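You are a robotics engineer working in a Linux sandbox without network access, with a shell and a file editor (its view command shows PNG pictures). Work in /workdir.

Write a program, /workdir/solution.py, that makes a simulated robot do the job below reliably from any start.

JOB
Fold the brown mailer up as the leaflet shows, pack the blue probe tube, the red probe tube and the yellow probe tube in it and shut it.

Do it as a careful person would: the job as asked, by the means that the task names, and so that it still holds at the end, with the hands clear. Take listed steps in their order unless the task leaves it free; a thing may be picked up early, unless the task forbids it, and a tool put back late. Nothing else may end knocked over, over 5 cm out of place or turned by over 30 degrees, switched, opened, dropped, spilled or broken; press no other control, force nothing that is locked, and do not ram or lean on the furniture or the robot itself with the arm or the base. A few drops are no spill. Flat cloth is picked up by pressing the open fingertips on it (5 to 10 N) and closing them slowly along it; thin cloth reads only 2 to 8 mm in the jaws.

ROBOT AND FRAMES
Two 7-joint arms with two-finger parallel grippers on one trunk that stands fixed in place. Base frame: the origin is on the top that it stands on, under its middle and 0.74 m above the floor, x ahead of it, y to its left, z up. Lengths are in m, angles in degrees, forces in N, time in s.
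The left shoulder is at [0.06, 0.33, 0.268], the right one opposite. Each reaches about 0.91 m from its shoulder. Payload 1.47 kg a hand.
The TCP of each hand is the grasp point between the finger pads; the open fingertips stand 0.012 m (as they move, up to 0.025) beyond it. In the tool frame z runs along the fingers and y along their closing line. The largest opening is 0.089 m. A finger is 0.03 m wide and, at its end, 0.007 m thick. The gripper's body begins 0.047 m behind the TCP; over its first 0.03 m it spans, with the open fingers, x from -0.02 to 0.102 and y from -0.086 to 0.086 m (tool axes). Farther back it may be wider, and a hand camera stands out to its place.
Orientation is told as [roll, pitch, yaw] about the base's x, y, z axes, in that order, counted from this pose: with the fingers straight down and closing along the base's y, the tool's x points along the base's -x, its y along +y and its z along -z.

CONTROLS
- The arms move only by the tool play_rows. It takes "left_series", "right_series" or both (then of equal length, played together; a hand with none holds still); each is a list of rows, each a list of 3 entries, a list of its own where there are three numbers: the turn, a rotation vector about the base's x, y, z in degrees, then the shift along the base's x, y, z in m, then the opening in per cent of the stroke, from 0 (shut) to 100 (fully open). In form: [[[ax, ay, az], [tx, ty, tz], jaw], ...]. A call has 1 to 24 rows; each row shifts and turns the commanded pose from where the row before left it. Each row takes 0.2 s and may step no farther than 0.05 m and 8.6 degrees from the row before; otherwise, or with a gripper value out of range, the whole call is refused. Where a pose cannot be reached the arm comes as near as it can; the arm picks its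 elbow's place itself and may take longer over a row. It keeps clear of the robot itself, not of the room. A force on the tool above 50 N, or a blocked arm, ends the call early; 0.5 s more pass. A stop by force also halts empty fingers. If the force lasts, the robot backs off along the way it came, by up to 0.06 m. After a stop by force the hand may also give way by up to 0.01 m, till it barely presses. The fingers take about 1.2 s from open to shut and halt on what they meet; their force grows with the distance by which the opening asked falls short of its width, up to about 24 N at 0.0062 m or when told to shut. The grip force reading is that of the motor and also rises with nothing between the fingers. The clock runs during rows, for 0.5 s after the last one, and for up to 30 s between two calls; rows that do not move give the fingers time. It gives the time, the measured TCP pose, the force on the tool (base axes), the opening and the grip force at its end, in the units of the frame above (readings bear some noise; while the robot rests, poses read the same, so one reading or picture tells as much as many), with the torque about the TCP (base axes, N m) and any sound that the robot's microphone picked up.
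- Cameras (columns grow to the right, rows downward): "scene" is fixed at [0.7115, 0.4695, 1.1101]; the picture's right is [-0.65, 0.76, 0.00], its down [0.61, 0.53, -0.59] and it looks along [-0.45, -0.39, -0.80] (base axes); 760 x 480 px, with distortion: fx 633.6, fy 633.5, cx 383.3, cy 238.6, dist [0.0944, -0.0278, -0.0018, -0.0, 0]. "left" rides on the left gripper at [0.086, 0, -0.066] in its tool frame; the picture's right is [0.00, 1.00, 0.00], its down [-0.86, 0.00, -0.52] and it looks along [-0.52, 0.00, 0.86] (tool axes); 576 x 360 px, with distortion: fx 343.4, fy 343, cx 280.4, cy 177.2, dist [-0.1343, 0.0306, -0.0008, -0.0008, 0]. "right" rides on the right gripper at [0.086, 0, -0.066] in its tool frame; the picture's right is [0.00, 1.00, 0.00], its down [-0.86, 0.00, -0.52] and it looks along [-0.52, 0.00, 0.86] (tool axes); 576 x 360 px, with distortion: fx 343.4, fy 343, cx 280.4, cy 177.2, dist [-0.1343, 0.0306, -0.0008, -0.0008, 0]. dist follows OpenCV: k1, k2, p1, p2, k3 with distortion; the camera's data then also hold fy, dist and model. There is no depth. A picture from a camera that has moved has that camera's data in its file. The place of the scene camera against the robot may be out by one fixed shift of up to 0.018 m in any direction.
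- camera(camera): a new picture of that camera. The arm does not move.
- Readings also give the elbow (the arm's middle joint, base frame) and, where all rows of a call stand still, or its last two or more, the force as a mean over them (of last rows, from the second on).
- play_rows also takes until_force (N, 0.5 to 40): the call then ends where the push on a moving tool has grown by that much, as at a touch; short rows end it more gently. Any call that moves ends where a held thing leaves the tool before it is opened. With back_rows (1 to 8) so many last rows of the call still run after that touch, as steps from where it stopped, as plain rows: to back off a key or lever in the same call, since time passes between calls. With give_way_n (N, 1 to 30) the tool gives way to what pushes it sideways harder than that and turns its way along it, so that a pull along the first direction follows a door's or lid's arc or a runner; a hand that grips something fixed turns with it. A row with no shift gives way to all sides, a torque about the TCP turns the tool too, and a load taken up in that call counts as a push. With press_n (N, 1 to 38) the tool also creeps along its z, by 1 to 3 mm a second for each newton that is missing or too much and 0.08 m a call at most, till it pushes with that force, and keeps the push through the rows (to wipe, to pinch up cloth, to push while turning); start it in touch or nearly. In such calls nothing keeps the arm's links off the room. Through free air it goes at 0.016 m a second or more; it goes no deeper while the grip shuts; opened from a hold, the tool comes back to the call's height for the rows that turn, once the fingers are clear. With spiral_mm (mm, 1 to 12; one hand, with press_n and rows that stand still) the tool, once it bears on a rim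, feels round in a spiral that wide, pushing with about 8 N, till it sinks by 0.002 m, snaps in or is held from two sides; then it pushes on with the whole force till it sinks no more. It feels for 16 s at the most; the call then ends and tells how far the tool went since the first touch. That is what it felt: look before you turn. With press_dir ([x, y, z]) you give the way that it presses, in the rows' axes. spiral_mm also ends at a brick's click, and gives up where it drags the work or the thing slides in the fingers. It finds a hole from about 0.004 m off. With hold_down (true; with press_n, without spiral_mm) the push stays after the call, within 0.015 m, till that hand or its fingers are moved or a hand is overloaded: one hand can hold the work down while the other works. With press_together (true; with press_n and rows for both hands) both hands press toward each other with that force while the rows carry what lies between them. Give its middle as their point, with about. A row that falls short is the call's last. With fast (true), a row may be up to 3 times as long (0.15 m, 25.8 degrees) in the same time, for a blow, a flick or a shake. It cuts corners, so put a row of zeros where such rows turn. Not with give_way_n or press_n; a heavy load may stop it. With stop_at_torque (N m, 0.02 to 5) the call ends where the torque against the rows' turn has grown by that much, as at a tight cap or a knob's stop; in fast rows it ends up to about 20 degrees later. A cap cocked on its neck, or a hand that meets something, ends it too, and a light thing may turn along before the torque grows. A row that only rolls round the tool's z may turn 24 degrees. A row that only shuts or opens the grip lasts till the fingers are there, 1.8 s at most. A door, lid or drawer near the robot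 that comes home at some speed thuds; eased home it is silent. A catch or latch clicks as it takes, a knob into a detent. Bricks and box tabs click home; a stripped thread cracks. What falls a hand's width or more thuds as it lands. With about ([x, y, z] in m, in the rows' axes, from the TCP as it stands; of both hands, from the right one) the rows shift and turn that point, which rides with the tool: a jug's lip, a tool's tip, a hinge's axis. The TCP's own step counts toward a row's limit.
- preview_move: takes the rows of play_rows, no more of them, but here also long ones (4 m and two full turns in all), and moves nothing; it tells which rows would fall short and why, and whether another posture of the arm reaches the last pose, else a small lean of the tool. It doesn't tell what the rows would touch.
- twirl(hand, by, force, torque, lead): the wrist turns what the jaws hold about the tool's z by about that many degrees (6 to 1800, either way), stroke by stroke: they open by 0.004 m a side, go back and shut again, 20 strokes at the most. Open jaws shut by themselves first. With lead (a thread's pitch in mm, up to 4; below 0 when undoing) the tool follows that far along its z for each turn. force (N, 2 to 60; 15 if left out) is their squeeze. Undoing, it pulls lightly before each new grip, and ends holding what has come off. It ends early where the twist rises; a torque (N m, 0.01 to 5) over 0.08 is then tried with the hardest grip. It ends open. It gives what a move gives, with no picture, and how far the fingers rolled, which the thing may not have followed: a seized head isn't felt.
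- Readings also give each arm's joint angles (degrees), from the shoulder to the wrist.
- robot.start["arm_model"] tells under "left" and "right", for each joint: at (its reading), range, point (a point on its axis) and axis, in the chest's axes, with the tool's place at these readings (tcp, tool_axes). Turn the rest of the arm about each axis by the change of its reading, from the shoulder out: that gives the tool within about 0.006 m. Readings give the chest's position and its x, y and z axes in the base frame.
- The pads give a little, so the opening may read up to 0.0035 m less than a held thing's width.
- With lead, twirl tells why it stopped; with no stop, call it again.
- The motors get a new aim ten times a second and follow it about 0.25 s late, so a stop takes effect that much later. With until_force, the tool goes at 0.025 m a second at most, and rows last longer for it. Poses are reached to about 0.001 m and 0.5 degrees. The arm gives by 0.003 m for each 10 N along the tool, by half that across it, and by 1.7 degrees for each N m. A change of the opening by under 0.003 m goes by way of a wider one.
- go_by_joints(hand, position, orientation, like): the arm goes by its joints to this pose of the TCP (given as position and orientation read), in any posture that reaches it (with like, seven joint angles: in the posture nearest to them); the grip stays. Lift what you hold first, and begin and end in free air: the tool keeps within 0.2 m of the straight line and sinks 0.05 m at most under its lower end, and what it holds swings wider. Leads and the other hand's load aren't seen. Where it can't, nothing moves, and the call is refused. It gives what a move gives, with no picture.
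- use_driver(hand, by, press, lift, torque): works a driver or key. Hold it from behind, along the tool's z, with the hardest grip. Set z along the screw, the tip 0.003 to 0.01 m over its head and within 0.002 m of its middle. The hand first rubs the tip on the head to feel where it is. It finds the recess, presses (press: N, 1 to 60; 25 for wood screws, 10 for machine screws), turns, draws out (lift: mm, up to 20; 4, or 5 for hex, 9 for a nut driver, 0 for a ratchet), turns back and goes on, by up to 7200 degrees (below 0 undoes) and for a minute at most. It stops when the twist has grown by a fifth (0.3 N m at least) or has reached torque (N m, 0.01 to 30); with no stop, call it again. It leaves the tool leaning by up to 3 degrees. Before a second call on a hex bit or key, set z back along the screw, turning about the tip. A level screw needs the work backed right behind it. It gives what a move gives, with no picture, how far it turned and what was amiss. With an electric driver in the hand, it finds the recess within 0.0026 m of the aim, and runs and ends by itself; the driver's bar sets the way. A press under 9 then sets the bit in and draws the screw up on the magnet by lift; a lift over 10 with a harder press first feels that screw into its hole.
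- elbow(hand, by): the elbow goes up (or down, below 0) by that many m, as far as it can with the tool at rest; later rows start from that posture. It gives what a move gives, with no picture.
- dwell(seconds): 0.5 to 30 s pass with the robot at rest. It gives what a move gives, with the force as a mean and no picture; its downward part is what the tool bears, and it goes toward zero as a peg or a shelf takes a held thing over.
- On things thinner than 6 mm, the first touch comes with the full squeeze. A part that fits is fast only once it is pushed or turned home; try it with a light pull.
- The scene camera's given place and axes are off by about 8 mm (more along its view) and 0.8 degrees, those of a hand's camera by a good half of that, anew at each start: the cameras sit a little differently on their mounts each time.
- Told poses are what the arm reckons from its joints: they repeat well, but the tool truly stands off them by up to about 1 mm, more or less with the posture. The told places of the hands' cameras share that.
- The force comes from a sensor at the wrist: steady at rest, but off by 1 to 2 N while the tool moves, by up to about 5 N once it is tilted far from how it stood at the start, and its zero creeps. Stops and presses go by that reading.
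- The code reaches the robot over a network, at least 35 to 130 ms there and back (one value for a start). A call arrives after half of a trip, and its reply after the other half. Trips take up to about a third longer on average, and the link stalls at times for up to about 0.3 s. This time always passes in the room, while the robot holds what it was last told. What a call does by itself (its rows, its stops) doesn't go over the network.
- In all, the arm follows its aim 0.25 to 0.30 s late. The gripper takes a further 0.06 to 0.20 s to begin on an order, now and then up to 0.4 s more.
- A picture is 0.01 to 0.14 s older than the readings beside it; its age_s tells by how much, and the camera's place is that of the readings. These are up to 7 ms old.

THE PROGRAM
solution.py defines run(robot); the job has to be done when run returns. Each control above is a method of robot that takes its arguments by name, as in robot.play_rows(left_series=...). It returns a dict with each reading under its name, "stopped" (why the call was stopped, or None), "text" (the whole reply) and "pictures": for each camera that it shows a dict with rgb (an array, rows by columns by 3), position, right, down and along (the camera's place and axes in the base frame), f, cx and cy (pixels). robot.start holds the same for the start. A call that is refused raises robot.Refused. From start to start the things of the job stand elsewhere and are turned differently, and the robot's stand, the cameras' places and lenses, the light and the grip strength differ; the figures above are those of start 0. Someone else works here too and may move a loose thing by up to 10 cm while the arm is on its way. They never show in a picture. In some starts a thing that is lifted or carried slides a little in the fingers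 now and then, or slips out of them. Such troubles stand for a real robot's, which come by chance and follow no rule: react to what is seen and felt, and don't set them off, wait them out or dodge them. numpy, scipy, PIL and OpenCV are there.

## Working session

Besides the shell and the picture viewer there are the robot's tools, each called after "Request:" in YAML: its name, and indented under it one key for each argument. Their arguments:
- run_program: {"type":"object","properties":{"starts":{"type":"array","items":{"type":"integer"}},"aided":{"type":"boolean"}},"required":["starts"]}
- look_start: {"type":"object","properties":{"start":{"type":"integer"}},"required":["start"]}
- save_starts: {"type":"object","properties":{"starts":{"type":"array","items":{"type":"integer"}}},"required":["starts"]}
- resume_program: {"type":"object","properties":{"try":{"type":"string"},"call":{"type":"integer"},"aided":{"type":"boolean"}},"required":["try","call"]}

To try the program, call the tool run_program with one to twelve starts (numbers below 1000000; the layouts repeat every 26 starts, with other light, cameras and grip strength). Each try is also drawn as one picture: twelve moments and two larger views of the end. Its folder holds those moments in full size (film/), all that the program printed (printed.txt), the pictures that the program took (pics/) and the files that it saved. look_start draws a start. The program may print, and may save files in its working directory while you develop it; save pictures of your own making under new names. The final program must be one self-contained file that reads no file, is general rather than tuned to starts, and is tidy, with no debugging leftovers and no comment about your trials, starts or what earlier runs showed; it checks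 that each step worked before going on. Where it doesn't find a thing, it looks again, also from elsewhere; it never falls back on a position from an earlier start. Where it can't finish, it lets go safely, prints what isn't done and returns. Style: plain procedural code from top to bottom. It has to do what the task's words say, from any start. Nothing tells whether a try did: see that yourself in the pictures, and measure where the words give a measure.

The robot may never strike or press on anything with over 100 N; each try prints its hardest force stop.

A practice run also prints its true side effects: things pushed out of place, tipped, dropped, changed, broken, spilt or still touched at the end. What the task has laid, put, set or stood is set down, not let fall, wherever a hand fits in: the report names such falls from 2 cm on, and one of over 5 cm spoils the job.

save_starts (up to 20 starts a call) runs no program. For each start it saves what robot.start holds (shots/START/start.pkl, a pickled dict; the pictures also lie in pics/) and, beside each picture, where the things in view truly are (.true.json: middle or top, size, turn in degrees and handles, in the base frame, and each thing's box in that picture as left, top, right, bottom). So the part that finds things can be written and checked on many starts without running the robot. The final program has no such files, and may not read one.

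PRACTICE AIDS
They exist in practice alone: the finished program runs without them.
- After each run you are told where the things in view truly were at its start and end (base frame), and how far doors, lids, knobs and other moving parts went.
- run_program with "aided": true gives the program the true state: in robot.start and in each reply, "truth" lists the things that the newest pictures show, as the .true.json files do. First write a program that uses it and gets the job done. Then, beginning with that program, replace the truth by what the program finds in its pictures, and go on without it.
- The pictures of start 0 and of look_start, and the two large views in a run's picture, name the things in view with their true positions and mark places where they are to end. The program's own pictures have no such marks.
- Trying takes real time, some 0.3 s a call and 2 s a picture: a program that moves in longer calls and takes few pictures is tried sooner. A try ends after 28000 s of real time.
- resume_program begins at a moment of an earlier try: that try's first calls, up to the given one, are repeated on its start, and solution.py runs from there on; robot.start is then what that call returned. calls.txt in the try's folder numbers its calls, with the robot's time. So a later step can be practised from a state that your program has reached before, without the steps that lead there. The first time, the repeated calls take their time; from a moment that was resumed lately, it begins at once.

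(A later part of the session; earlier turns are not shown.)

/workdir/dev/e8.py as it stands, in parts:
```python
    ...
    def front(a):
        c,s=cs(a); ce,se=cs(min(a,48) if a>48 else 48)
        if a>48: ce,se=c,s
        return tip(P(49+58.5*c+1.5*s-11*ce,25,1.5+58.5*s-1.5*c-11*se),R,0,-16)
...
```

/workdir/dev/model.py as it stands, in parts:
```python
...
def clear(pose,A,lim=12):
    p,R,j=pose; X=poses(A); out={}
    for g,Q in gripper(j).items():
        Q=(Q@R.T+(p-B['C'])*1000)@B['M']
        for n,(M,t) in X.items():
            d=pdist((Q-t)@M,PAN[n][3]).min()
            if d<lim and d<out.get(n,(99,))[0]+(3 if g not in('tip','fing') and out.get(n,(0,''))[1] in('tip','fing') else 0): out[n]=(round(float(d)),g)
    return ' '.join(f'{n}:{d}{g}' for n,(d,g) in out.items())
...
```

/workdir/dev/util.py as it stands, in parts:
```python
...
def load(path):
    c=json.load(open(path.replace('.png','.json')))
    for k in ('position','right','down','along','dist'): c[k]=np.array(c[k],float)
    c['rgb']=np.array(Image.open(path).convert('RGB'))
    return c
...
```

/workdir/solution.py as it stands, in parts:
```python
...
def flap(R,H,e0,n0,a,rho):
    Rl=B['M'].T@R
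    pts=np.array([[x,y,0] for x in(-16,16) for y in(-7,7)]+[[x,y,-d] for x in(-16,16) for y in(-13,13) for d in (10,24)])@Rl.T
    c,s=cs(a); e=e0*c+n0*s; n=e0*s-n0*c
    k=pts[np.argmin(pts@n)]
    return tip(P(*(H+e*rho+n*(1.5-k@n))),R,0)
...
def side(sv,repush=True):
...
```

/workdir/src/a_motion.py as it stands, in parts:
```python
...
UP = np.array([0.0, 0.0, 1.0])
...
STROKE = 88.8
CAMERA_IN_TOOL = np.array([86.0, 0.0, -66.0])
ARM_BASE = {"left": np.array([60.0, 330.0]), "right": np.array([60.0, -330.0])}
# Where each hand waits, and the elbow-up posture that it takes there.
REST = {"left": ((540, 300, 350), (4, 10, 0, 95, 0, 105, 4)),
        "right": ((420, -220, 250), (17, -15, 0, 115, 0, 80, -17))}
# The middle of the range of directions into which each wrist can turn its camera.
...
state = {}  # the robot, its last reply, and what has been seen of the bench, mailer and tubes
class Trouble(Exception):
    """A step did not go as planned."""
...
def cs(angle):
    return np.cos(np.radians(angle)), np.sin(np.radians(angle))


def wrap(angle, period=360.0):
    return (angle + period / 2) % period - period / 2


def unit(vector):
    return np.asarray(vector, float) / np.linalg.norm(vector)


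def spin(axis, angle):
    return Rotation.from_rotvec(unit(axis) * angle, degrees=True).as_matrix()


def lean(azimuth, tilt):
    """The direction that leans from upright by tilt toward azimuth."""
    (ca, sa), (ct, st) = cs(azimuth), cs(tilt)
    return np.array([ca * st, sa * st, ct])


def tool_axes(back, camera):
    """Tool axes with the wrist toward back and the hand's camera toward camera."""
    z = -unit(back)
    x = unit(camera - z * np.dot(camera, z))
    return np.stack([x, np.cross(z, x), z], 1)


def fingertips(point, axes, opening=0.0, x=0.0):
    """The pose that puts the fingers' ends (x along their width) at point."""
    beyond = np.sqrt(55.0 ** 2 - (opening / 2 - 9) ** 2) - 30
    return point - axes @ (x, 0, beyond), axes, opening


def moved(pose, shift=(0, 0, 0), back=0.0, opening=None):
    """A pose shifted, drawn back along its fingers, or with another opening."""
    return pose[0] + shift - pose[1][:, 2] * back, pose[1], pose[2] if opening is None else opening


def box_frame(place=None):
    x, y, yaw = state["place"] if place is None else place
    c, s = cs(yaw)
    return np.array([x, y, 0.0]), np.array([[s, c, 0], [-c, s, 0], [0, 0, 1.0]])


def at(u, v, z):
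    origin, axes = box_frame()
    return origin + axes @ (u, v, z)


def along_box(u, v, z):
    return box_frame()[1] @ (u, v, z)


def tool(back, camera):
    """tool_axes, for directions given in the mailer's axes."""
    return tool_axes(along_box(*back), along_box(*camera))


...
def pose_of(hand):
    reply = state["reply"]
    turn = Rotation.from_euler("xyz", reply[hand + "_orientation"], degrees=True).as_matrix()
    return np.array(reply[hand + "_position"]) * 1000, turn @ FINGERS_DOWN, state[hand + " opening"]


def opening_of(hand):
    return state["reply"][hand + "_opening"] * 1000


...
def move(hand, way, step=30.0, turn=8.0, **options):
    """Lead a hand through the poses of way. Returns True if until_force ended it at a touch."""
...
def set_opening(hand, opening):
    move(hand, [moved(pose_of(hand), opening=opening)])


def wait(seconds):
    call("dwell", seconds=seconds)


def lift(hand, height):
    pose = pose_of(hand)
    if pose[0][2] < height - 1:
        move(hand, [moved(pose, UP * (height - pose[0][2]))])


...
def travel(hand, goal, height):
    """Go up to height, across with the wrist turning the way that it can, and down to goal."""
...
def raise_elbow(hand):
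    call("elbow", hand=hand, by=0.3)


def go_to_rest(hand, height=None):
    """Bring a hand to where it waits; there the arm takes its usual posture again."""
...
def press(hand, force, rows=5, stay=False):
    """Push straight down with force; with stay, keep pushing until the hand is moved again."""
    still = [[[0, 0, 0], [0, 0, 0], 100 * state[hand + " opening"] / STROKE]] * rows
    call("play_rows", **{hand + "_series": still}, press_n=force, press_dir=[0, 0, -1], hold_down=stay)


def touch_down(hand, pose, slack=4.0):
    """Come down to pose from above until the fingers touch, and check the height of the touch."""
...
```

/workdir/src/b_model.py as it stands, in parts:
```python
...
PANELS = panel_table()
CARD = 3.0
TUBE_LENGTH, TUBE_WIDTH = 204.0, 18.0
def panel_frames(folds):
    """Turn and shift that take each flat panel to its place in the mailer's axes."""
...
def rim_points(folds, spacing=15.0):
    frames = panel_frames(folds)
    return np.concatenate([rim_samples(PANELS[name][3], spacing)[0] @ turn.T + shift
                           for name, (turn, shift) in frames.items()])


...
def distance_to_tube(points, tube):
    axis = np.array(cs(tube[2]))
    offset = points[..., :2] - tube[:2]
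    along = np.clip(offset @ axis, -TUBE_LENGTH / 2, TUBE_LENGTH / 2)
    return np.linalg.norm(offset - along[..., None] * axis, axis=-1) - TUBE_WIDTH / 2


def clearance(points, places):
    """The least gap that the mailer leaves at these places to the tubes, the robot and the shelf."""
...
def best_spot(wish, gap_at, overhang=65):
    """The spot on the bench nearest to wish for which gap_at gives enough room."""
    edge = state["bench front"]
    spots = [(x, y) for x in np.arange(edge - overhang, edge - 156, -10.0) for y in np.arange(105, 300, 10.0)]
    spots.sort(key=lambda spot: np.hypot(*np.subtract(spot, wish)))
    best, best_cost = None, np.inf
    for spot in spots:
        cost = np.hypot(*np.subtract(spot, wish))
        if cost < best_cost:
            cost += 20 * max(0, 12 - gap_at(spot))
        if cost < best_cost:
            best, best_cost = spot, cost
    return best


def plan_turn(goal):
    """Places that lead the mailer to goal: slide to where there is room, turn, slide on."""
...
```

```bash
cd /workdir/src; python3 - <<'E'
s=open('a_motion.py').read()
s=s.replace('(4, 10, 0, 95, 0, 105, 4)','(4, 1, 0, 96, 0, 83, 4)').replace('(17, -15, 0, 115, 0, 80, -17)','(17, -19, 0, 132, 0, 66, 17)')
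open('a_motion.py','w').write(s)
E
cat > d_steps.py <<'E'

# ---------------------------------------------------------------- holding and turning the mailer

def hold_down(spot, axes, opening=0.0, force=22.0, x=0.0):
    """Press the mailer on the bench with the right fingertips at spot, and see where it then lies."""
    pose = fingertips(at(*spot), axes, opening, x)
    travel("right", moved(pose, UP * max(12, 72 - spot[2])), 125)
    touch_down("right", pose)
    press("right", force, stay=True)
    planned = at(*spot)
    look_at_mailer()
    if np.linalg.norm(at(*spot) - planned) > 14:
        raise Trouble("the mailer moved before it was held")


def pinch_front_wall(v):
    """Take the upright front wall between the right fingers."""
    go_to_rest("left", 260)
    u = 49 + 36 / np.tan(np.radians(state["folds"]["front"]))
    pose = (at((49 + u) / 2, v, 46), tool(UP, (0, 1, 0)), 40.0)
    travel("right", moved(pose, UP * 45), 125)
    if move("right", [pose], step=5, until_force=4):
        raise Trouble("the right hand met something above the front wall")
    set_opening("right", 0)
    if not 1.5 < opening_of("right") < 6:
        raise Trouble("the front wall is not between the right fingers")


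def carry(places, **options):
    """Slide the mailer through places with the right hand, which keeps its place on it."""
    position, axes, opening = pose_of("right")
    origin, frame = box_frame()
    position, axes = frame.T @ (position - origin), frame.T @ axes
    way = [(origin + frame @ position, frame @ axes, opening) for origin, frame in map(box_frame, places)]
    for first in range(0, len(way), 12):
        move("right", way[first:first + 12], step=20, **options)
        if not options:
            raise_elbow("right")
    state["place"] = np.array(places[-1], float)


def turn_mailer(wish, yaw, v=0.0, also=None):
    """Bring the mailer to yaw, as near to wish as there is room. The right hand ends above it."""
    for _ in range(3):
        points = rim_points(state["folds"])
        if also:
            points = np.concatenate([points, rim_points({**state["folds"], **also})])
        goal = np.array([*best_spot(wish, lambda spot: clearance(points, [(*spot, yaw)])), yaw])
        error = state["place"] - goal
        if np.hypot(*error[:2]) < 16 and abs(error[2]) < 7:
            return
        pinch_front_wall(v)
        carry(plan_turn(goal))
        set_opening("right", 36)
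        lift("right", 115)
        look_at_mailer()
    raise Trouble("the mailer did not follow the right hand")


# ---------------------------------------------------------------- front and back wall

def wall_pose(wall, reach, v, axes, angle, steep):
    """The closed left fingers behind the front (1) or back (-1) wall, reach from its hinge."""
    (c, s), (ce, se) = cs(angle), cs(max(angle, steep))
    point = at(wall * (49 + reach * c + 1.5 * s - 11 * ce), v, 1.5 + reach * s - 1.5 * c - 11 * se)
    return fingertips(point, axes, x=-16)


def crease_wall(name, pose_at, leave_at, peak):
    """Push a wall over from below, again and farther until it stays nearly upright."""
    for _ in range(3):
        angle = state["folds"][name]
        if angle > 76:
            return
        first = pose_at(max(-4, angle - 30))
        out = moved(first, unit(-first[1][:, 2] * (1, 1, 0)) * 30)
        travel("left", moved(out, UP * 50), 200)
        move("left", [out, first] + [pose_at(a) for a in np.linspace(max(0, angle - 25), peak, 36)])
        wait(8)
        move("left", leave_at(peak))
        state["folds"][name] = max(angle, 0.54 * peak)
        look_at_mailer()
        peak = min(peak + 8, 168)
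    if state["folds"][name] < 70:
        raise Trouble(f"the {name} wall does not stay up")


def fold_front_wall():
    def finger_gap():
        return min(at(96, v, 0)[0] for v in (-43, -7)) - state["bench front"]

    def holder():
        return (-55, -75, 3), tool(lean(-90, 25), (0, 1, 0)), 45.0

    if state["folds"]["front"] > 76:
        return
    go_to_rest("left", 260)
    for _ in range(5):
        if finger_gap() > 8:
            break
        # The pressing fingers take the blank along until its front wall overhangs the bench.
        spot, axes, opening = holder()
        pose = fingertips(at(*spot), axes, opening, x=-16)
        travel("right", moved(pose, UP * 20), 60)
        touch_down("right", pose)
        press("right", 8, rows=3)
        carry([state["place"] + (min(1.15 * (16 - finger_gap()), 110), 0, 0)], press_n=8, press_dir=[0, 0, -1])
        lift("right", 60)
        look_at_mailer()
    else:
        raise Trouble("the blank cannot be drawn to the bench's edge")
    hold_down(*holder(), x=-16)

    def pose_at(angle):
        return wall_pose(1, 58.5, -25, tool(lean(0, 42), (1, 0, 0)), angle, 48)

    def leave_at(peak):
        return [pose_at(a) for a in np.linspace(peak - 10, 60, 6)] + [moved(pose_at(60), UP * 30, back=60)]

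    crease_wall("front", pose_at, leave_at, 150)
    lift("right", 115)
    look_at_mailer()


def fold_back_wall():
    """The lid and its tuck flap overhang the bench and serve as the lever."""
    if state["folds"]["back"] > 76:
        return
    turn_mailer((265, 150), -90, also={"back": 155})
    hold_down((20, 174, 3), tool(lean(90, 25), (0, 1, 0)), 31, x=16)

    def pose_at(angle, reach=None):
        reach = reach or (np.interp(angle, [95, 125], [207, 58]) if state["folds"]["back"] < 30 else 58)
        return wall_pose(-1, reach, 20, tool(lean(180, 38), (-1, 0, 0)), angle, 52)

    def leave_at(peak):
        way = [pose_at(a, 58) for a in np.linspace(peak - 12, 100, 4)]
        return way + [(at(-200, 20, 100), *way[-1][1:]), (at(-230, 20, 240), *way[-1][1:])]

    crease_wall("back", pose_at, leave_at, 152)
    lift("right", 115)
    look_at_mailer()


# ---------------------------------------------------------------- ears, side walls and wings

FINGER_CORNERS = np.array([(x, y * half, -z) for x in (-16, 16) for y in (-1, 1) for half, z in ((7, 0), (13, 10), (13, 24))])


def side_tool(side, azimuth, tilt):
    """The left hand leaning out over one end of the mailer, its camera toward the front."""
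    return tool(lean(side * azimuth, tilt), lean(side * (azimuth - 90), 90))


def flap_pose(name, u, reach, angle, axes):
    """The closed left fingers on the outer face of an ear or wing; u is a place on its flat hinge."""
    parent, (_, hinge_v), (side, _), _ = PANELS[name]
    turn, shift = panel_frames(state["folds"])[parent]
    flat, inward = along_box(0, side, 0), along_box(*turn[:, 2])
    c, s = cs(angle)
    outer = flat * s - inward * c
    stand_off = CARD / 2 - (FINGER_CORNERS @ axes.T @ outer).min()
    hinge = at(*(turn @ (u, hinge_v, CARD / 2) + shift))
    return fingertips(hinge + (flat * c + inward * s) * reach + outer * stand_off, axes)


def ear_pose(name, angle):
    wall = 1 if name[0] == "front ear" else -1
    azimuth = 90 + wall * np.interp(angle, [0, 90, 160], [-5, 0, 12 if wall > 0 else 25])
    axes = side_tool(name[1], azimuth, np.interp(angle, [0, 90, 160], [58, 50, 40]))
    u = wall * np.interp(angle, [60, 100, 160], [73, 71, 60])
    return flap_pose(name, u, np.interp(angle, [0, 90], [30, 36]), angle, axes)


def wing_pose(name, angle):
    axes = side_tool(name[1], np.interp(angle, [0, 90, 160], [95, 85, 55]), np.interp(angle, [90, 160], [50, 45]))
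    return flap_pose(name, -165, 40, angle, axes)


def crease_flap(name, pose_at, peak):
    """Sweep an ear or wing round to peak and keep it there for a while."""
    start = max(-17, state["folds"][name] - 25)
    first = pose_at(name, start)
    outside = moved(first, back=55)
    move("left", [moved(outside, UP * 45), outside, first] + [pose_at(name, a) for a in np.linspace(start + 5, peak, 16)])
    wait(4)
    move("left", [pose_at(name, a) for a in np.linspace(peak, 80, 6)] + [moved(pose_at(name, 80), UP * 30, back=50)])
    state["folds"][name] = max(state["folds"][name], 88)


def beside(side):
    """Bring the left hand from above to one end of the mailer."""
    travel("left", fingertips(at(0, side * 230, 150), side_tool(side, 90, 45)), 250)


def push_wall_upright(side, wall):
    axes = side_tool(side, 90 - wall * 32, 55)

    def pose_at(angle):
        c, s = cs(angle)
        outer = along_box(wall * s, 0, -c)
        corners = FINGER_CORNERS[FINGER_CORNERS[:, 2] == 0] @ axes.T
        point = at(wall * (49 + 38 * c), side * 100, 1.5 + 38 * s) + 1.5 * outer
        return fingertips(point - corners[np.argmin(corners @ outer)], axes)

    outside = moved(pose_at(50), along_box(0, side * 70, 20))
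    move("left", [outside, pose_at(50), pose_at(75), pose_at(94)], step=15)
    wait(4)
    move("left", [pose_at(50), outside])
    name = "front" if wall > 0 else "back"
    state["folds"][name] = max(state["folds"][name], 83)


def hold_floor(side):
    """Hold the floor at the far end from side."""
    back = lean(0, 10) if side > 0 else lean(90, 8)
    hold_down((12, -side * 52, 3), tool(back, (1, 0, 0)), force=20)


def fold_ears(side):
    ears = [("back ear", side), ("front ear", side)]
    peak = 148 if state["locked"] else 158
    for _ in range(4):
        short = [name for name in ears if state["folds"][name] < 78]
        leaning = [wall for wall, name in ((1, "front"), (-1, "back")) if state["folds"][name] < 79]
        if not short and not leaning:
            return
        beside(side)
        for name in short:
            crease_flap(name, ear_pose, peak)
        if not short:
            for wall in leaning:
                push_wall_upright(side, wall)
        look_at_mailer()
        peak = min(peak + 8, 172)
    if min(state["folds"][name] for name in ears + ["front", "back"]) < 70:
        raise Trouble("the ears do not stay folded in")


def roll_pose(side, v, z, tilt, opening):
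    """The left hand across the side wall, the end of its inner finger's pad at (v, z)."""
    axes = tool(spin((0, 1, 0), 2) @ lean(side * 90, tilt), (1, 0, 0))
    outward = axes[:, 1] * np.sign(axes[:, 1] @ along_box(0, side, 0))
    return fingertips(at(12, side * v, z) + outward * opening / 2, axes, opening)


def roll_side(side):
    """Raise the outer wall from below, roll the inner wall over the ears and close the fingers on both."""
    way = [(230, 60, 30, 45), (265, 20, 30, 45), (262, -30, 35, 45)]
    for angle in np.linspace(-16, 80, 11):
        (c, s), reach = cs(angle), np.interp(angle, [-16, 20, 80], [120, 114, 98])
        way.append((119 + reach * c, 1.5 + reach * s, np.interp(angle, [30, 80], [47, 32]), 45))
    for angle in np.linspace(90, 180, 7):
        c, s = cs(angle)
        way.append((119 + 36 * c + 7 * s, 62 + 36 * s, np.interp(angle, [90, 150, 180], [30, 12, 8]), 45))
    way += [(86, 48, 4, 40), (90, 36, 2, 33), (95, 27, 0, 26), (100, 23, 0, 21), (104, 23, 0, 16), (108, 25, 0, 12)]
    way = [roll_pose(side, *step) for step in way]
    travel("left", moved(way[0], UP * 80), 230)
    move("left", way[:4])
    move("left", way[4:], step=10)
    move("left", [moved(roll_pose(side, 110.5, 26, 0, 10), opening=0)])
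    thickness = opening_of("left")
    set_opening("left", 27)
    lift("left", 115)
    for part in ("outer wall", "wall top", "inner wall"):
        state["folds"][part, side] = 90
    if not 7 < thickness < 13:
        raise Trouble(f"the side wall is {thickness:.0f} mm thick between the fingers")


def lock_side(side, force):
    """Press on the wall's top, which drives the inner wall's tab into its slot."""
    pose = fingertips(at(8, side * 113, 64), tool(lean(0, 10), (1, 0, 0)))
    move("left", [moved(pose, UP * 28)] * 4 + [moved(pose, UP * 9)])
    move("left", [moved(pose, UP * -7)], step=4, until_force=2)
    press("left", force, rows=8)
    move("left", [moved(pose, UP * 28), moved(pose, along_box(0, side * 70, 70))])


def fold_side(side):
    if side in state["locked"]:
        return
    turn_mailer(*(((255, 150), 0) if side > 0 else ((235, 125), 205)))
    hold_floor(side)
    fold_ears(side)
    clicks = state["clicks"]
    roll_side(side)
    for force in (14, 20, 28):
        lock_side(side, force)
        if state["clicks"] > clicks:
            break
    else:
        raise Trouble("the side wall's tab did not click into its slot")
    state["locked"].append(side)
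    state["folds"].update({("front ear", side): 90, ("back ear", side): 90})
    look_at_mailer()
    if side > 0:
        lift("right", 115)
        look_at_mailer()


def fold_wing(side):
    name, peak = ("wing", side), 172
    if side > 0:
        lift("right", 115)
        turn_mailer((250, 140), 0, v=-30)
        hold_floor(side)
    for _ in range(3):
        if state["folds"][name] > 84:
            break
        beside(side)
        crease_flap(name, wing_pose, peak)
        look_at_mailer()
        peak = min(peak + 8, 186)
    if not 76 < state["folds"][name] < 108:
        raise Trouble("a wing of the lid does not stay folded in")
    if side > 0:
        lift("right", 115)


# ---------------------------------------------------------------- packing

def grip_pose(tube, along=0.0, tilt=0.0, opening=32.0):
    """The right fingers on either side of a tube's upper half, along from its middle."""
    axis = lean(tube[2], 90)
    point = np.array([*tube[:2], 10 - 16 * np.sin(np.radians(tilt)) * 0]) + axis * along
    return moved(fingertips(point, tool_axes(lean(tube[2], tilt), axis), TUBE_WIDTH), opening=opening)


def grip_tube(pose):
    travel("right", moved(pose, UP * 25), 110)
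    if move("right", [pose], step=5, until_force=4):
        raise Trouble("the right hand came down on something beside the tube")
    set_opening("right", 12)
    if not TUBE_WIDTH - 3.5 < opening_of("right") < TUBE_WIDTH + 2.5:
        raise Trouble("no tube is between the right fingers")


def in_easy_reach(tube):
    return (np.linalg.norm(tube[:2] - ARM_BASE["right"]) > 205 and np.linalg.norm(tube[:2]) > 145
            and tube[0] > 90 and tube[1] < state["place"][1] - 130)


def draw_tube_out(colour):
    """Draw a tube by its front end to a free spot where it can be taken by its middle."""
    tube = state["tubes"][colour]
    others = [t for name, t in state["tubes"].items() if name != colour]
    x = min(210, state["bench front"] - 112)

    def room(y):
        points = np.linspace((x - 102, y), (x + 102, y), 12)
        return min([distance_to_tube(points, other).min() for other in others] + [40]) - 0.05 * abs(y + 70)

    goal = np.array([x, max(np.arange(-120, -10, 10.0), key=room), 0])
    grip_tube(grip_pose(tube, 80, 18))
    held = grip_pose(goal, 80, 18, opening=12)
    move("right", [moved(pose_of("right"), UP * 2), moved(held, UP * 2), held], step=12)
    set_opening("right", 34)
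    lift("right", 80)
    state["tubes"][colour] = goal


def lay_tube_in():
    axes = tool(UP, (0, 1, 0))

    def above(u, z):
        return moved(fingertips(at(u, 0, z), axes, TUBE_WIDTH), opening=12)

    lift("right", 60)
    move("right", [above(110, 85), above(60, 88), above(15, 85)], step=20)
    if opening_of("right") < TUBE_WIDTH - 3.5:
        raise Trouble("the tube slipped out of the right hand")
    if move("right", [above(15, 22)], step=5, until_force=3):
        raise Trouble("the tube met something on its way into the mailer")
    move("right", [above(15, 11)], step=4, until_force=1.5)
    set_opening("right", 23)
    lift("right", 110)


def shove_tubes_back():
    """With one finger inside the front wall and one outside, push the tubes toward the back wall."""
    axes, opening = tool(UP, (0, 1, 0)), 66.0

    def finger_at(u, z):
        return fingertips(at(u + 7 + opening / 2, 0, z), axes, opening)

    move("right", [finger_at(16, 85), finger_at(31, 78)])
    if move("right", [finger_at(31, 13)], step=5, until_force=4):
        raise Trouble("the right hand met something in the mailer")
    move("right", [finger_at(-2, 13), finger_at(10, 13), finger_at(20, 90)], step=10)


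def pack_tubes():
    while state["tubes"]:
        turn_mailer((250, 140), 0)
        go_to_rest("left", 260)
        colour = max(state["tubes"], key=lambda name: state["tubes"][name][1])
        look_at_tube(colour)
        if not in_easy_reach(state["tubes"][colour]):
            draw_tube_out(colour)
            look_at_tube(colour)
        grip_tube(grip_pose(state["tubes"][colour]))
        lay_tube_in()
        del state["tubes"][colour]
        if state["tubes"]:
            shove_tubes_back()
        look_at_mailer()


# ---------------------------------------------------------------- shutting

def slope(angle):
    """A direction (u, z) that leans from upright toward the front by angle."""
    return np.array(cs(angle)[::-1])


def lid_point(back, lid, s, tuck=0.0, r=0.0):
    """A point (u, z) on the outer face: s along the lid, then r along its tuck flap.

    back is the back wall's fold, lid the lid's lean from upright and tuck the flap's fold.
    """
    return ((-49, 1.5) + 59 * slope(back - 90) + s * slope(lid) + r * slope(lid + tuck)
            + 1.5 * slope(lid + tuck - 90))


def lid_pose(middle, v, tilt, opening):
    return fingertips(at(middle[0], v, middle[1]), tool(lean(0, tilt), (0, 1, 0)), opening)


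def finger_on(point, finger, tilt, opening):
    """The front (1) or rear (-1) left finger with its pad's end at point."""
    return lid_pose(point - finger * opening / 2 * slope(tilt + 90), -20, tilt, opening)


def corner_grip(lid, tuck, s=70, r=27):
    """The left fingers across the fold of lid and tuck flap, which keeps the flap bent in."""
    a, b = lid_point(91, lid, s), lid_point(91, lid, 95, tuck, r)
    return lid_pose((a + b) / 2, -20, np.degrees(np.arctan2(a[1] - b[1], b[0] - a[0])), np.linalg.norm(b - a))


def crease_tuck():
    """Crease the tuck flap lightly: its spring against the front wall is what keeps the lid shut."""
    hinge = (-49, 1.5) + 154 * slope(-5)

    def astride(tilt, opening, r=20):
        return lid_pose(hinge + r * slope(tilt), 30, tilt, opening)

    turn, shift = panel_frames(state["folds"])["lid"]
    offset = (turn @ (-203, 0, 1.5) + shift)[0] - hinge[0] - 3
    first = moved(astride(30, 62), along_box(offset, 0, 0))
    travel("left", moved(first, UP * 70), 270)
    if move("left", [first], step=5, until_force=5):
        raise Trouble("the left hand came down on the tuck flap")
    move("left", [astride(30, 6)])
    move("left", [astride(tilt, 6) for tilt in np.linspace(35, 100, 12)])
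    wait(4)
    move("left", [astride(tilt, 6) for tilt in np.linspace(95, 65, 5)] + [astride(65, 20), astride(65, 20, 75)])
    state["folds"]["tuck"] = 52


def swing_lid_shut():
    def on_flap(lid, tuck, tilt=14, opening=65, r=32):
        return finger_on(lid_point(86, lid, 95, tuck, r), 1, tilt, opening)

    def on_lid(lid, s, tilt, opening):
        return finger_on(lid_point(91, lid, s), -1, tilt, opening)

    first = on_flap(2, min(40, state["folds"]["tuck"] - 12))
    travel("left", moved(first, UP * 50), 260)
    move("left", [first])
    move("left", [on_flap(5, 62), on_flap(9, 80), on_flap(15, 105), on_flap(15, 116, 5, 55, 29), corner_grip(20, 118)], step=10)
    for grip in ((34, 118), (48, 121), (60, 124), (68, 124, 62, 24), (73, 121, 58, 21)):
        move("left", [corner_grip(*grip)], step=6)
    move("left", [on_lid(74, 58, 20, 38), on_lid(75, 58, 5, 45), on_lid(77, 60, -5, 60)], step=10)
    move("left", [on_lid(84, 68, -5, 60), on_lid(91, 68, -5, 60)], step=4, until_force=20)
    press("left", 14, rows=8)
    wait(5)
    move("left", [moved(pose_of("left"), UP * 12)], step=3)
    state["folds"].update({"lid": 90, "tuck": 90, "back": 90})


def shut_lid():
    turn_mailer((min(285, state["bench front"] - 65), 40), 90, v=-30)
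    hold_down((5, -120.5, 62), tool(lean(-90, 15), (0, -1, 0)), 62, force=26, x=-11)
    if state["folds"]["tuck"] < 30:
        crease_tuck()
        look_at_mailer()
    swing_lid_shut()
    lift("left", 200)
    lift("right", 150)
    wait(3)
    look_at_mailer()
    if state["folds"]["lid"] + state["folds"]["back"] < 174:
        raise Trouble("the lid does not stay shut")


# ---------------------------------------------------------------- the job

def let_go():
    for hand in ("left", "right"):
        set_opening(hand, max(opening_of(hand) + 10, 25))
        lift(hand, 240 if hand == "left" else 130)


def run(robot):
    state.clear()
    state.update({"robot": robot, "reply": robot.start, "clicks": 0, "locked": [], "tubes": {},
                  "folds": dict.fromkeys(PANELS, 0.0), "left opening": STROKE, "right opening": STROKE})
    steps = [("finding the mailer and the tubes", survey),
             ("folding the front wall", fold_front_wall),
             ("folding the back wall", fold_back_wall),
             ("folding the first side", lambda: fold_side(1)),
             ("folding the second side", lambda: fold_side(-1)),
             ("folding the first wing", lambda: fold_wing(-1)),
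             ("folding the second wing", lambda: fold_wing(1)),
             ("packing the tubes", pack_tubes),
             ("shutting the lid", shut_lid)]
    run_steps(steps)
E
cat > z_truth.py <<'E'

# ======== development stand-ins: the measurements come from the truth ========
import json, pickle, os
def view_pose(target, azimuth, tilt, distance):
    axes = tool_axes(lean(azimuth, tilt), lean(azimuth, 90))
    return target + distance * lean(azimuth, tilt + 21) - axes @ CAMERA_IN_TOOL, axes, 60.0
NAMES = {'front wall': 'front', 'back wall': 'back', 'lid': 'lid', 'tuck flap': 'tuck'}
for w, sd in (('right', 1), ('left', -1)):
    for n in ('front ear', 'back ear', 'outer wall', 'wall top', 'inner wall'): NAMES[f'{w} {n}'] = (n, sd)
    NAMES[f'{w} lid wing'] = ('wing', sd)
TRUE = {'folds': dict.fromkeys(PANELS, 0.0), 'tubes': {}}
def short(k): return k if isinstance(k, str) else ''.join(w[0] for w in k[0].split()) + '+-'[k[1] < 0]
def absorb(r):
    seen = []
    for t in r.get('truth', []):
        n = t['name'].replace('brown mailer', '').strip()
        if 'now' in t: TRUE['folds'][NAMES[n]] = t['now']; seen.append(NAMES[n])
        elif n == '': TRUE['place'] = np.array([t['centre'][0] * 1000, t['centre'][1] * 1000, t['yaw']]); TRUE['tilt'] = t.get('tilt')
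        elif 'tube' in n: TRUE['tubes'][n.split()[0]] = np.array([t['centre'][0] * 1000, t['centre'][1] * 1000, wrap(t['yaw'], 180), t['centre'][2] * 1000])
    TRUE.setdefault('seen', set()).update(seen)
LOOKS = []
def picture(hand):
    r = state['robot'].camera(camera=hand); absorb(r); return r['pictures'][hand]
def keep(kind, pics, prior):
    import copy
    LOOKS.append(1)
    pickle.dump({'kind': kind, 'pics': pics, 'prior': prior, 'true': copy.deepcopy(TRUE)}, open(f'look{len(LOOKS):03d}.pkl', 'wb'))
    TRUE['seen'] = set()
def plain():
    import copy
    return copy.deepcopy({k: v for k, v in state.items() if k not in ('robot', 'reply')})
def say(*a): print('%4.0f c%d' % (state['reply']['time_s'], NCALL[0]), *a)
NCALL = [0]
def look_at_mailer():
    prior, pics = plain(), []
    lift('left', 240)
    for azimuth in (-35, 20):
        move('left', [view_pose(at(0, 0, 60), azimuth, 15, 320)], step=40)
        pics.append(('left', picture('left')))
    picture('scene')
    keep('mailer', pics, prior)
    p = TRUE['place'].copy(); p[2] = state['place'][2] + wrap(p[2] - state['place'][2])
    d = [f'{short(k)}={v:.0f}' for k, v in TRUE['folds'].items() if abs(v - SHOWN.get(k, 0)) > 1.5]
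    for k, v in TRUE['folds'].items():
        if abs(v - SHOWN.get(k, 0)) > 1.5: SHOWN[k] = v
    o, M = box_frame(p)
    inb = [f"{k[0]}({u:.0f},{v:.0f},{wrap(t[2]-p[2],180):.0f})" for k, t in TRUE['tubes'].items() for u, v, _ in [(np.r_[t[:2], 0] - o) @ M] if abs(u) < 60 and abs(v) < 100]
    say(np.round(p).astype(int), 'off', np.round(p - state['place']).astype(int), *d, *inb, f"TILT {TRUE['tilt']}" if TRUE['tilt'] else '')
    state['place'] = p; state['folds'].update(TRUE['folds'])
SHOWN = {}
def look_at_tube(colour):
    prior = plain(); t = state['tubes'][colour]
    away = t[:2] - ARM_BASE['right']
    pose = view_pose(np.r_[t[:2], 9], 0, 10, 290)
    pose = moved(pose, (max(0, np.sqrt(max(0, 235 ** 2 - away[1] ** 2)) + 60 - pose[0][0]), 0, 0))
    travel('right', pose, 125)
    keep('tube ' + colour, [('right', picture('right'))], prior)
    state['tubes'][colour] = TRUE['tubes'][colour][:3].copy(); say(colour, state['tubes'][colour])
def survey():
    state['place'] = np.array([220., 170, 90])
    go_to_rest('right'); pics = [('right', picture('right'))]; go_to_rest('left'); picture('scene')
    state['place'] = TRUE['place'].copy()
    move('left', [view_pose(at(-20, 0, 0), 0, 15, 380)], step=40); pics.append(('left', picture('left')))
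    move('left', [view_pose(np.array([240., min(state['place'][1], 170), 0]), -90, 0, 330)], step=40); pics.append(('left', picture('left')))
    c = pics[-1][1]; a = cv2.GaussianBlur(c['rgb'], (0, 0), 1).astype(float)
    def ground(c):
        a = cv2.GaussianBlur(c['rgb'], (0, 0), 1).astype(float)
        v, u = np.nonzero((a[..., 1] > 1.15 * a[..., 0]) & (a[..., 1] > 50) & (a[..., 1] > a[..., 2]))
        n = cv2.undistortPoints(np.c_[u, v].astype(float)[:, None], np.array([[c['f'], 0, c['cx']], [0, c['fy'], c['cy']], [0, 0, 1]]), np.array(c['dist'], float))[:, 0]
        d = n[:, :1] * c['right'] + n[:, 1:] * c['down'] + c['along']
        return (c['position'] - d * (c['position'][2] / d[:, 2:])) * 1000
    state['bench front'] = round(np.percentile(ground(c)[:, 0], 99.7) / 50) * 50 - 2
    state['bench left'] = np.percentile(ground(pics[1][1])[:, 1], 99.7)
    state['tubes'] = {k: v[:3].copy() for k, v in TRUE['tubes'].items()}
    keep('survey', pics, plain()); say(state['place'], 'bench', state['bench front'], round(state['bench left']))
_call = call
def call(control, **a):
    r = _call(control, **a)
    if 'leant' in r['text']: say('LEANT', [l for l in r['text'].split('\n') if 'leant' in l])
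    if 'heard' in r['text']: say([l for l in r['text'].split('\n') if 'heard' in l][0])
    return r
class Counting:
    def __init__(s, robot): s.r = robot; s.Refused = robot.Refused
    def __getattr__(s, n):
        def f(**k):
            NCALL[0] += 1; return getattr(s.r, n)(**k)
        return f
def run_steps(steps):
    import traceback
    state['robot'] = Counting(state['robot'])
    first = 0
    if RESUME:
        d = pickle.loads(RESUME); first = d['step']; state.update(d['state']); TRUE.update(d['true']); NCALL[0] = d['call']; SHOWN.update(TRUE['folds'])
    for k, (name, step) in list(enumerate(steps))[first:LAST]:
        pickle.dump({'step': k, 'state': plain(), 'true': TRUE, 'call': NCALL[0]}, open(f'step{k}.pkl', 'wb'))
        say('==', k, name)
        try: step()
        except Trouble as t:
            say('TROUBLE', t, [f'{f.name}:{f.lineno}' for f in traceback.extract_tb(t.__traceback__)[1:]])
            r = state['reply']; print([l[:200] for l in r['text'].split('\n') if l.split(':')[0].split('_')[-1] in ('position', 'force', 'joint angles', 'elbow') or not l.startswith(('left', 'right', 'chest', 'truth', 'time')) or 'reach' in l])
            picture('scene'); picture('left'); picture('right'); return
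    say('done')
E
cat > /workdir/b.sh <<'E'
#!/bin/bash
# b.sh [last step] [run dir] [resume step]: development build
cd /workdir; cat ${PARTS:-src/a_motion.py src/b_model.py src/d_steps.py src/z_truth.py} > solution.py
echo "LAST = ${1:-99}" >> solution.py
if [ -n "$2" ]; then python3 -c "
import pickle,glob
f=glob.glob('runs/$2/**/step$3.pkl',recursive=True)[0]; b=open(f,'rb').read()
open('solution.py','a').write('RESUME = %r\n'%b); print('resume at call',pickle.loads(b)['call'])"; else echo "RESUME = None" >> solution.py; fi
python3 -m py_compile solution.py
E
chmod +x /workdir/b.sh; cd /workdir; sed -i 's/10 - 16 \* np.sin(np.radians(tilt)) \* 0/10/; s/for y in np.arange(105, 300, 10.0)/for y in np.arange(45, 300, 10.0)/' src/d_steps.py src/b_model.py; ./b.sh
cat > dev/dry2.py <<'E'
# kinematic dry run with a world that follows the program's expectations
import sys, os, numpy as np, json, pickle
from scipy.spatial.transform import Rotation as Rot
os.makedirs('/tmp/dry',exist_ok=True); os.chdir('/tmp/dry')
G={}; exec(open('/workdir/solution.py').read(),G); st=G['state']; s=int(sys.argv[1])
d=pickle.load(open(f'/workdir/shots/{s}/start.pkl','rb')); things={}
for c in('scene','left','right'):
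    for t in json.load(open(f'/workdir/shots/{s}/pics/000_{c}.true.json'))['things']: things[t['name']]=t
class Robot:
    class Refused(Exception): pass
    def __init__(s):
        s.p={h:np.array(d[h+'_position']) for h in('left','right')}; s.R={h:G['FINGERS_DOWN'] for h in s.p}; s.j={h:100 for h in s.p}; s.n=0; s.start=s.r()
    def r(s,text=''):
        s.n+=1; o={'time_s':0,'text':text,'stopped':None}
        for h in s.p:
            w=s.j[h]*0.888; w=(3 if h=='right' else 9) if w==0 else 18 if abs(w-12)<0.1 else w
            o.update({h+'_position':s.p[h].tolist(),h+'_orientation':Rot.from_matrix(s.R[h]@G['FINGERS_DOWN']).as_euler('xyz',degrees=True).tolist(),h+'_opening':w/1000,h+'_contact_force':[0,0,0]})
        return o
    def play_rows(s,**k):
        for h in s.p:
            rows=k.get(h+'_series') or []; assert len(rows)<=24
            for a,t,j in rows:
                assert np.linalg.norm(t)<=0.05 and np.linalg.norm(a)<=8.6 and 0<=j<=100
                s.p[h]=s.p[h]+t; s.R[h]=Rot.from_rotvec(a,degrees=True).as_matrix()@s.R[h]; s.j[h]=j
            if rows and k.get('until_force')==2: s.p[h][2]+=0.008; return s.r('stopped in row 1 as much as was asked')
        return s.r('heard: click' if k.get('press_n')==14 else '')
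    def go_by_joints(s,hand,position,orientation,like=None): s.p[hand]=np.array(position); s.R[hand]=Rot.from_euler('xyz',orientation,degrees=True).as_matrix()@G['FINGERS_DOWN']; return s.r()
    def camera(s,camera):
        if st['tubes'] or st['locked']: G['TRUE'].update(place=st['place'].copy(),folds=dict(st['folds'])); G['TRUE']['tubes'].update({k:np.r_[v,9] for k,v in st['tubes'].items()}); T=[]
        else: T=list(things.values())
        return {'truth':T,'pictures':{camera:{k:np.array(v) if isinstance(v,list) else v for k,v in d['pictures']['scene'].items()}}}
    def dwell(s,seconds): return s.r()
    def elbow(s,hand,by): return s.r()
import time; t=time.time(); G['run'](Robot()); print(time.time()-t)
E
python3 dev/dry2.py 2 | cut -c1-150
```

```text
   0 c0 == 0 finding the mailer and the tubes
   0 c8 [230. 277.  74.] bench 398 521
   0 c8 == 1 folding the front wall
   0 c21 [340 277  74] off [0 0 0] 
   0 c30 [340 277  74] off [0 0 0] 
   0 c41 [340 277  74] off [0 0 0] front=81 
   0 c47 [340 277  74] off [0 0 0] 
   0 c47 == 2 folding the back wall
   0 c65 [273 275 -90] off [0 0 0] 
   0 c74 [273 275 -90] off [0 0 0] 
   0 c84 [273 275 -90] off [0 0 0] back=82 
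   0 c90 [273 275 -90] off [0 0 0] 
   0 c90 == 3 folding the first side
   0 c106 [253 145   0] off [0 0 0] 
   0 c115 [253 145   0] off [0 0 0] 
   0 c130 [253 145   0] off [0 0 0] fe+=88 be+=88 
   0 c142 heard: click
   0 c149 [253 145   0] off [0 0 0] fe+=90 be+=90 ow+=90 wt+=90 iw+=90 
   0 c155 [253 145   0] off [0 0 0] 
   0 c155 == 4 folding the second side
   0 c175 [243 125 205] off [0 0 0] 
   0 c184 [243 125 205] off [0 0 0] 
   0 c197 [243 125 205] off [0 0 0] fe-=88 be-=88 
   0 c207 heard: click
   0 c214 [243 125 205] off [0 0 0] fe-=90 be-=90 ow-=90 wt-=90 iw-=90 
   0 c214 == 5 folding the first wing
   0 c225 [243 125 205] off [0 0 0] w-=88 
   0 c225 == 6 folding the second wing
   0 c244 [253 135   0] off [0 0 0] 
   0 c253 [253 135   0] off [0 0 0] 
   0 c266 [253 135   0] off [0 0 0] w+=88 
   0 c267 == 7 packing the tubes
   0 c271 blue [260.  -3.   9.]
   0 c288 [253 135   0] off [0 0 0] 
   0 c292 red [140. -73.   7.]
   0 c309 [253 135   0] off [0 0 0] 
   0 c313 yellow [ 234. -202.  -24.]
   0 c327 [253 135   0] off [0 0 0] 
   0 c327 == 8 shutting the lid
   0 c343 [283  45  90] off [0 0 0] b(-23,-48,-81) 
   0 c355 [283  45  90] off [0 0 0] b(-23,-48,-81) 
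   0 c367 [283  45  90] off [0 0 0] tuck=52 b(-23,-48,-81) 
   0 c378 heard: click
   0 c389 [283  45  90] off [0 0 0] back=90 lid=90 tuck=90 b(-23,-48,-81) 
   0 c389 done
1.9202802181243896
```

```bash
cd /workdir; python3 - <<'E'
s=open('src/d_steps.py').read()
s=s.replace('''def hold_floor(side):
    """Hold the floor at the far end from side."""''','''def hold_floor(side, v=52):
    """Hold the floor, v from its middle toward the far end from side."""''').replace('-side * 52, 3','-side * v, 3').replace('''v=-30)
        hold_floor(side)''','''v=-30)
        hold_floor(side, 35)''')
open('src/d_steps.py','w').write(s)
E
./b.sh
```

```text
(no output)
```

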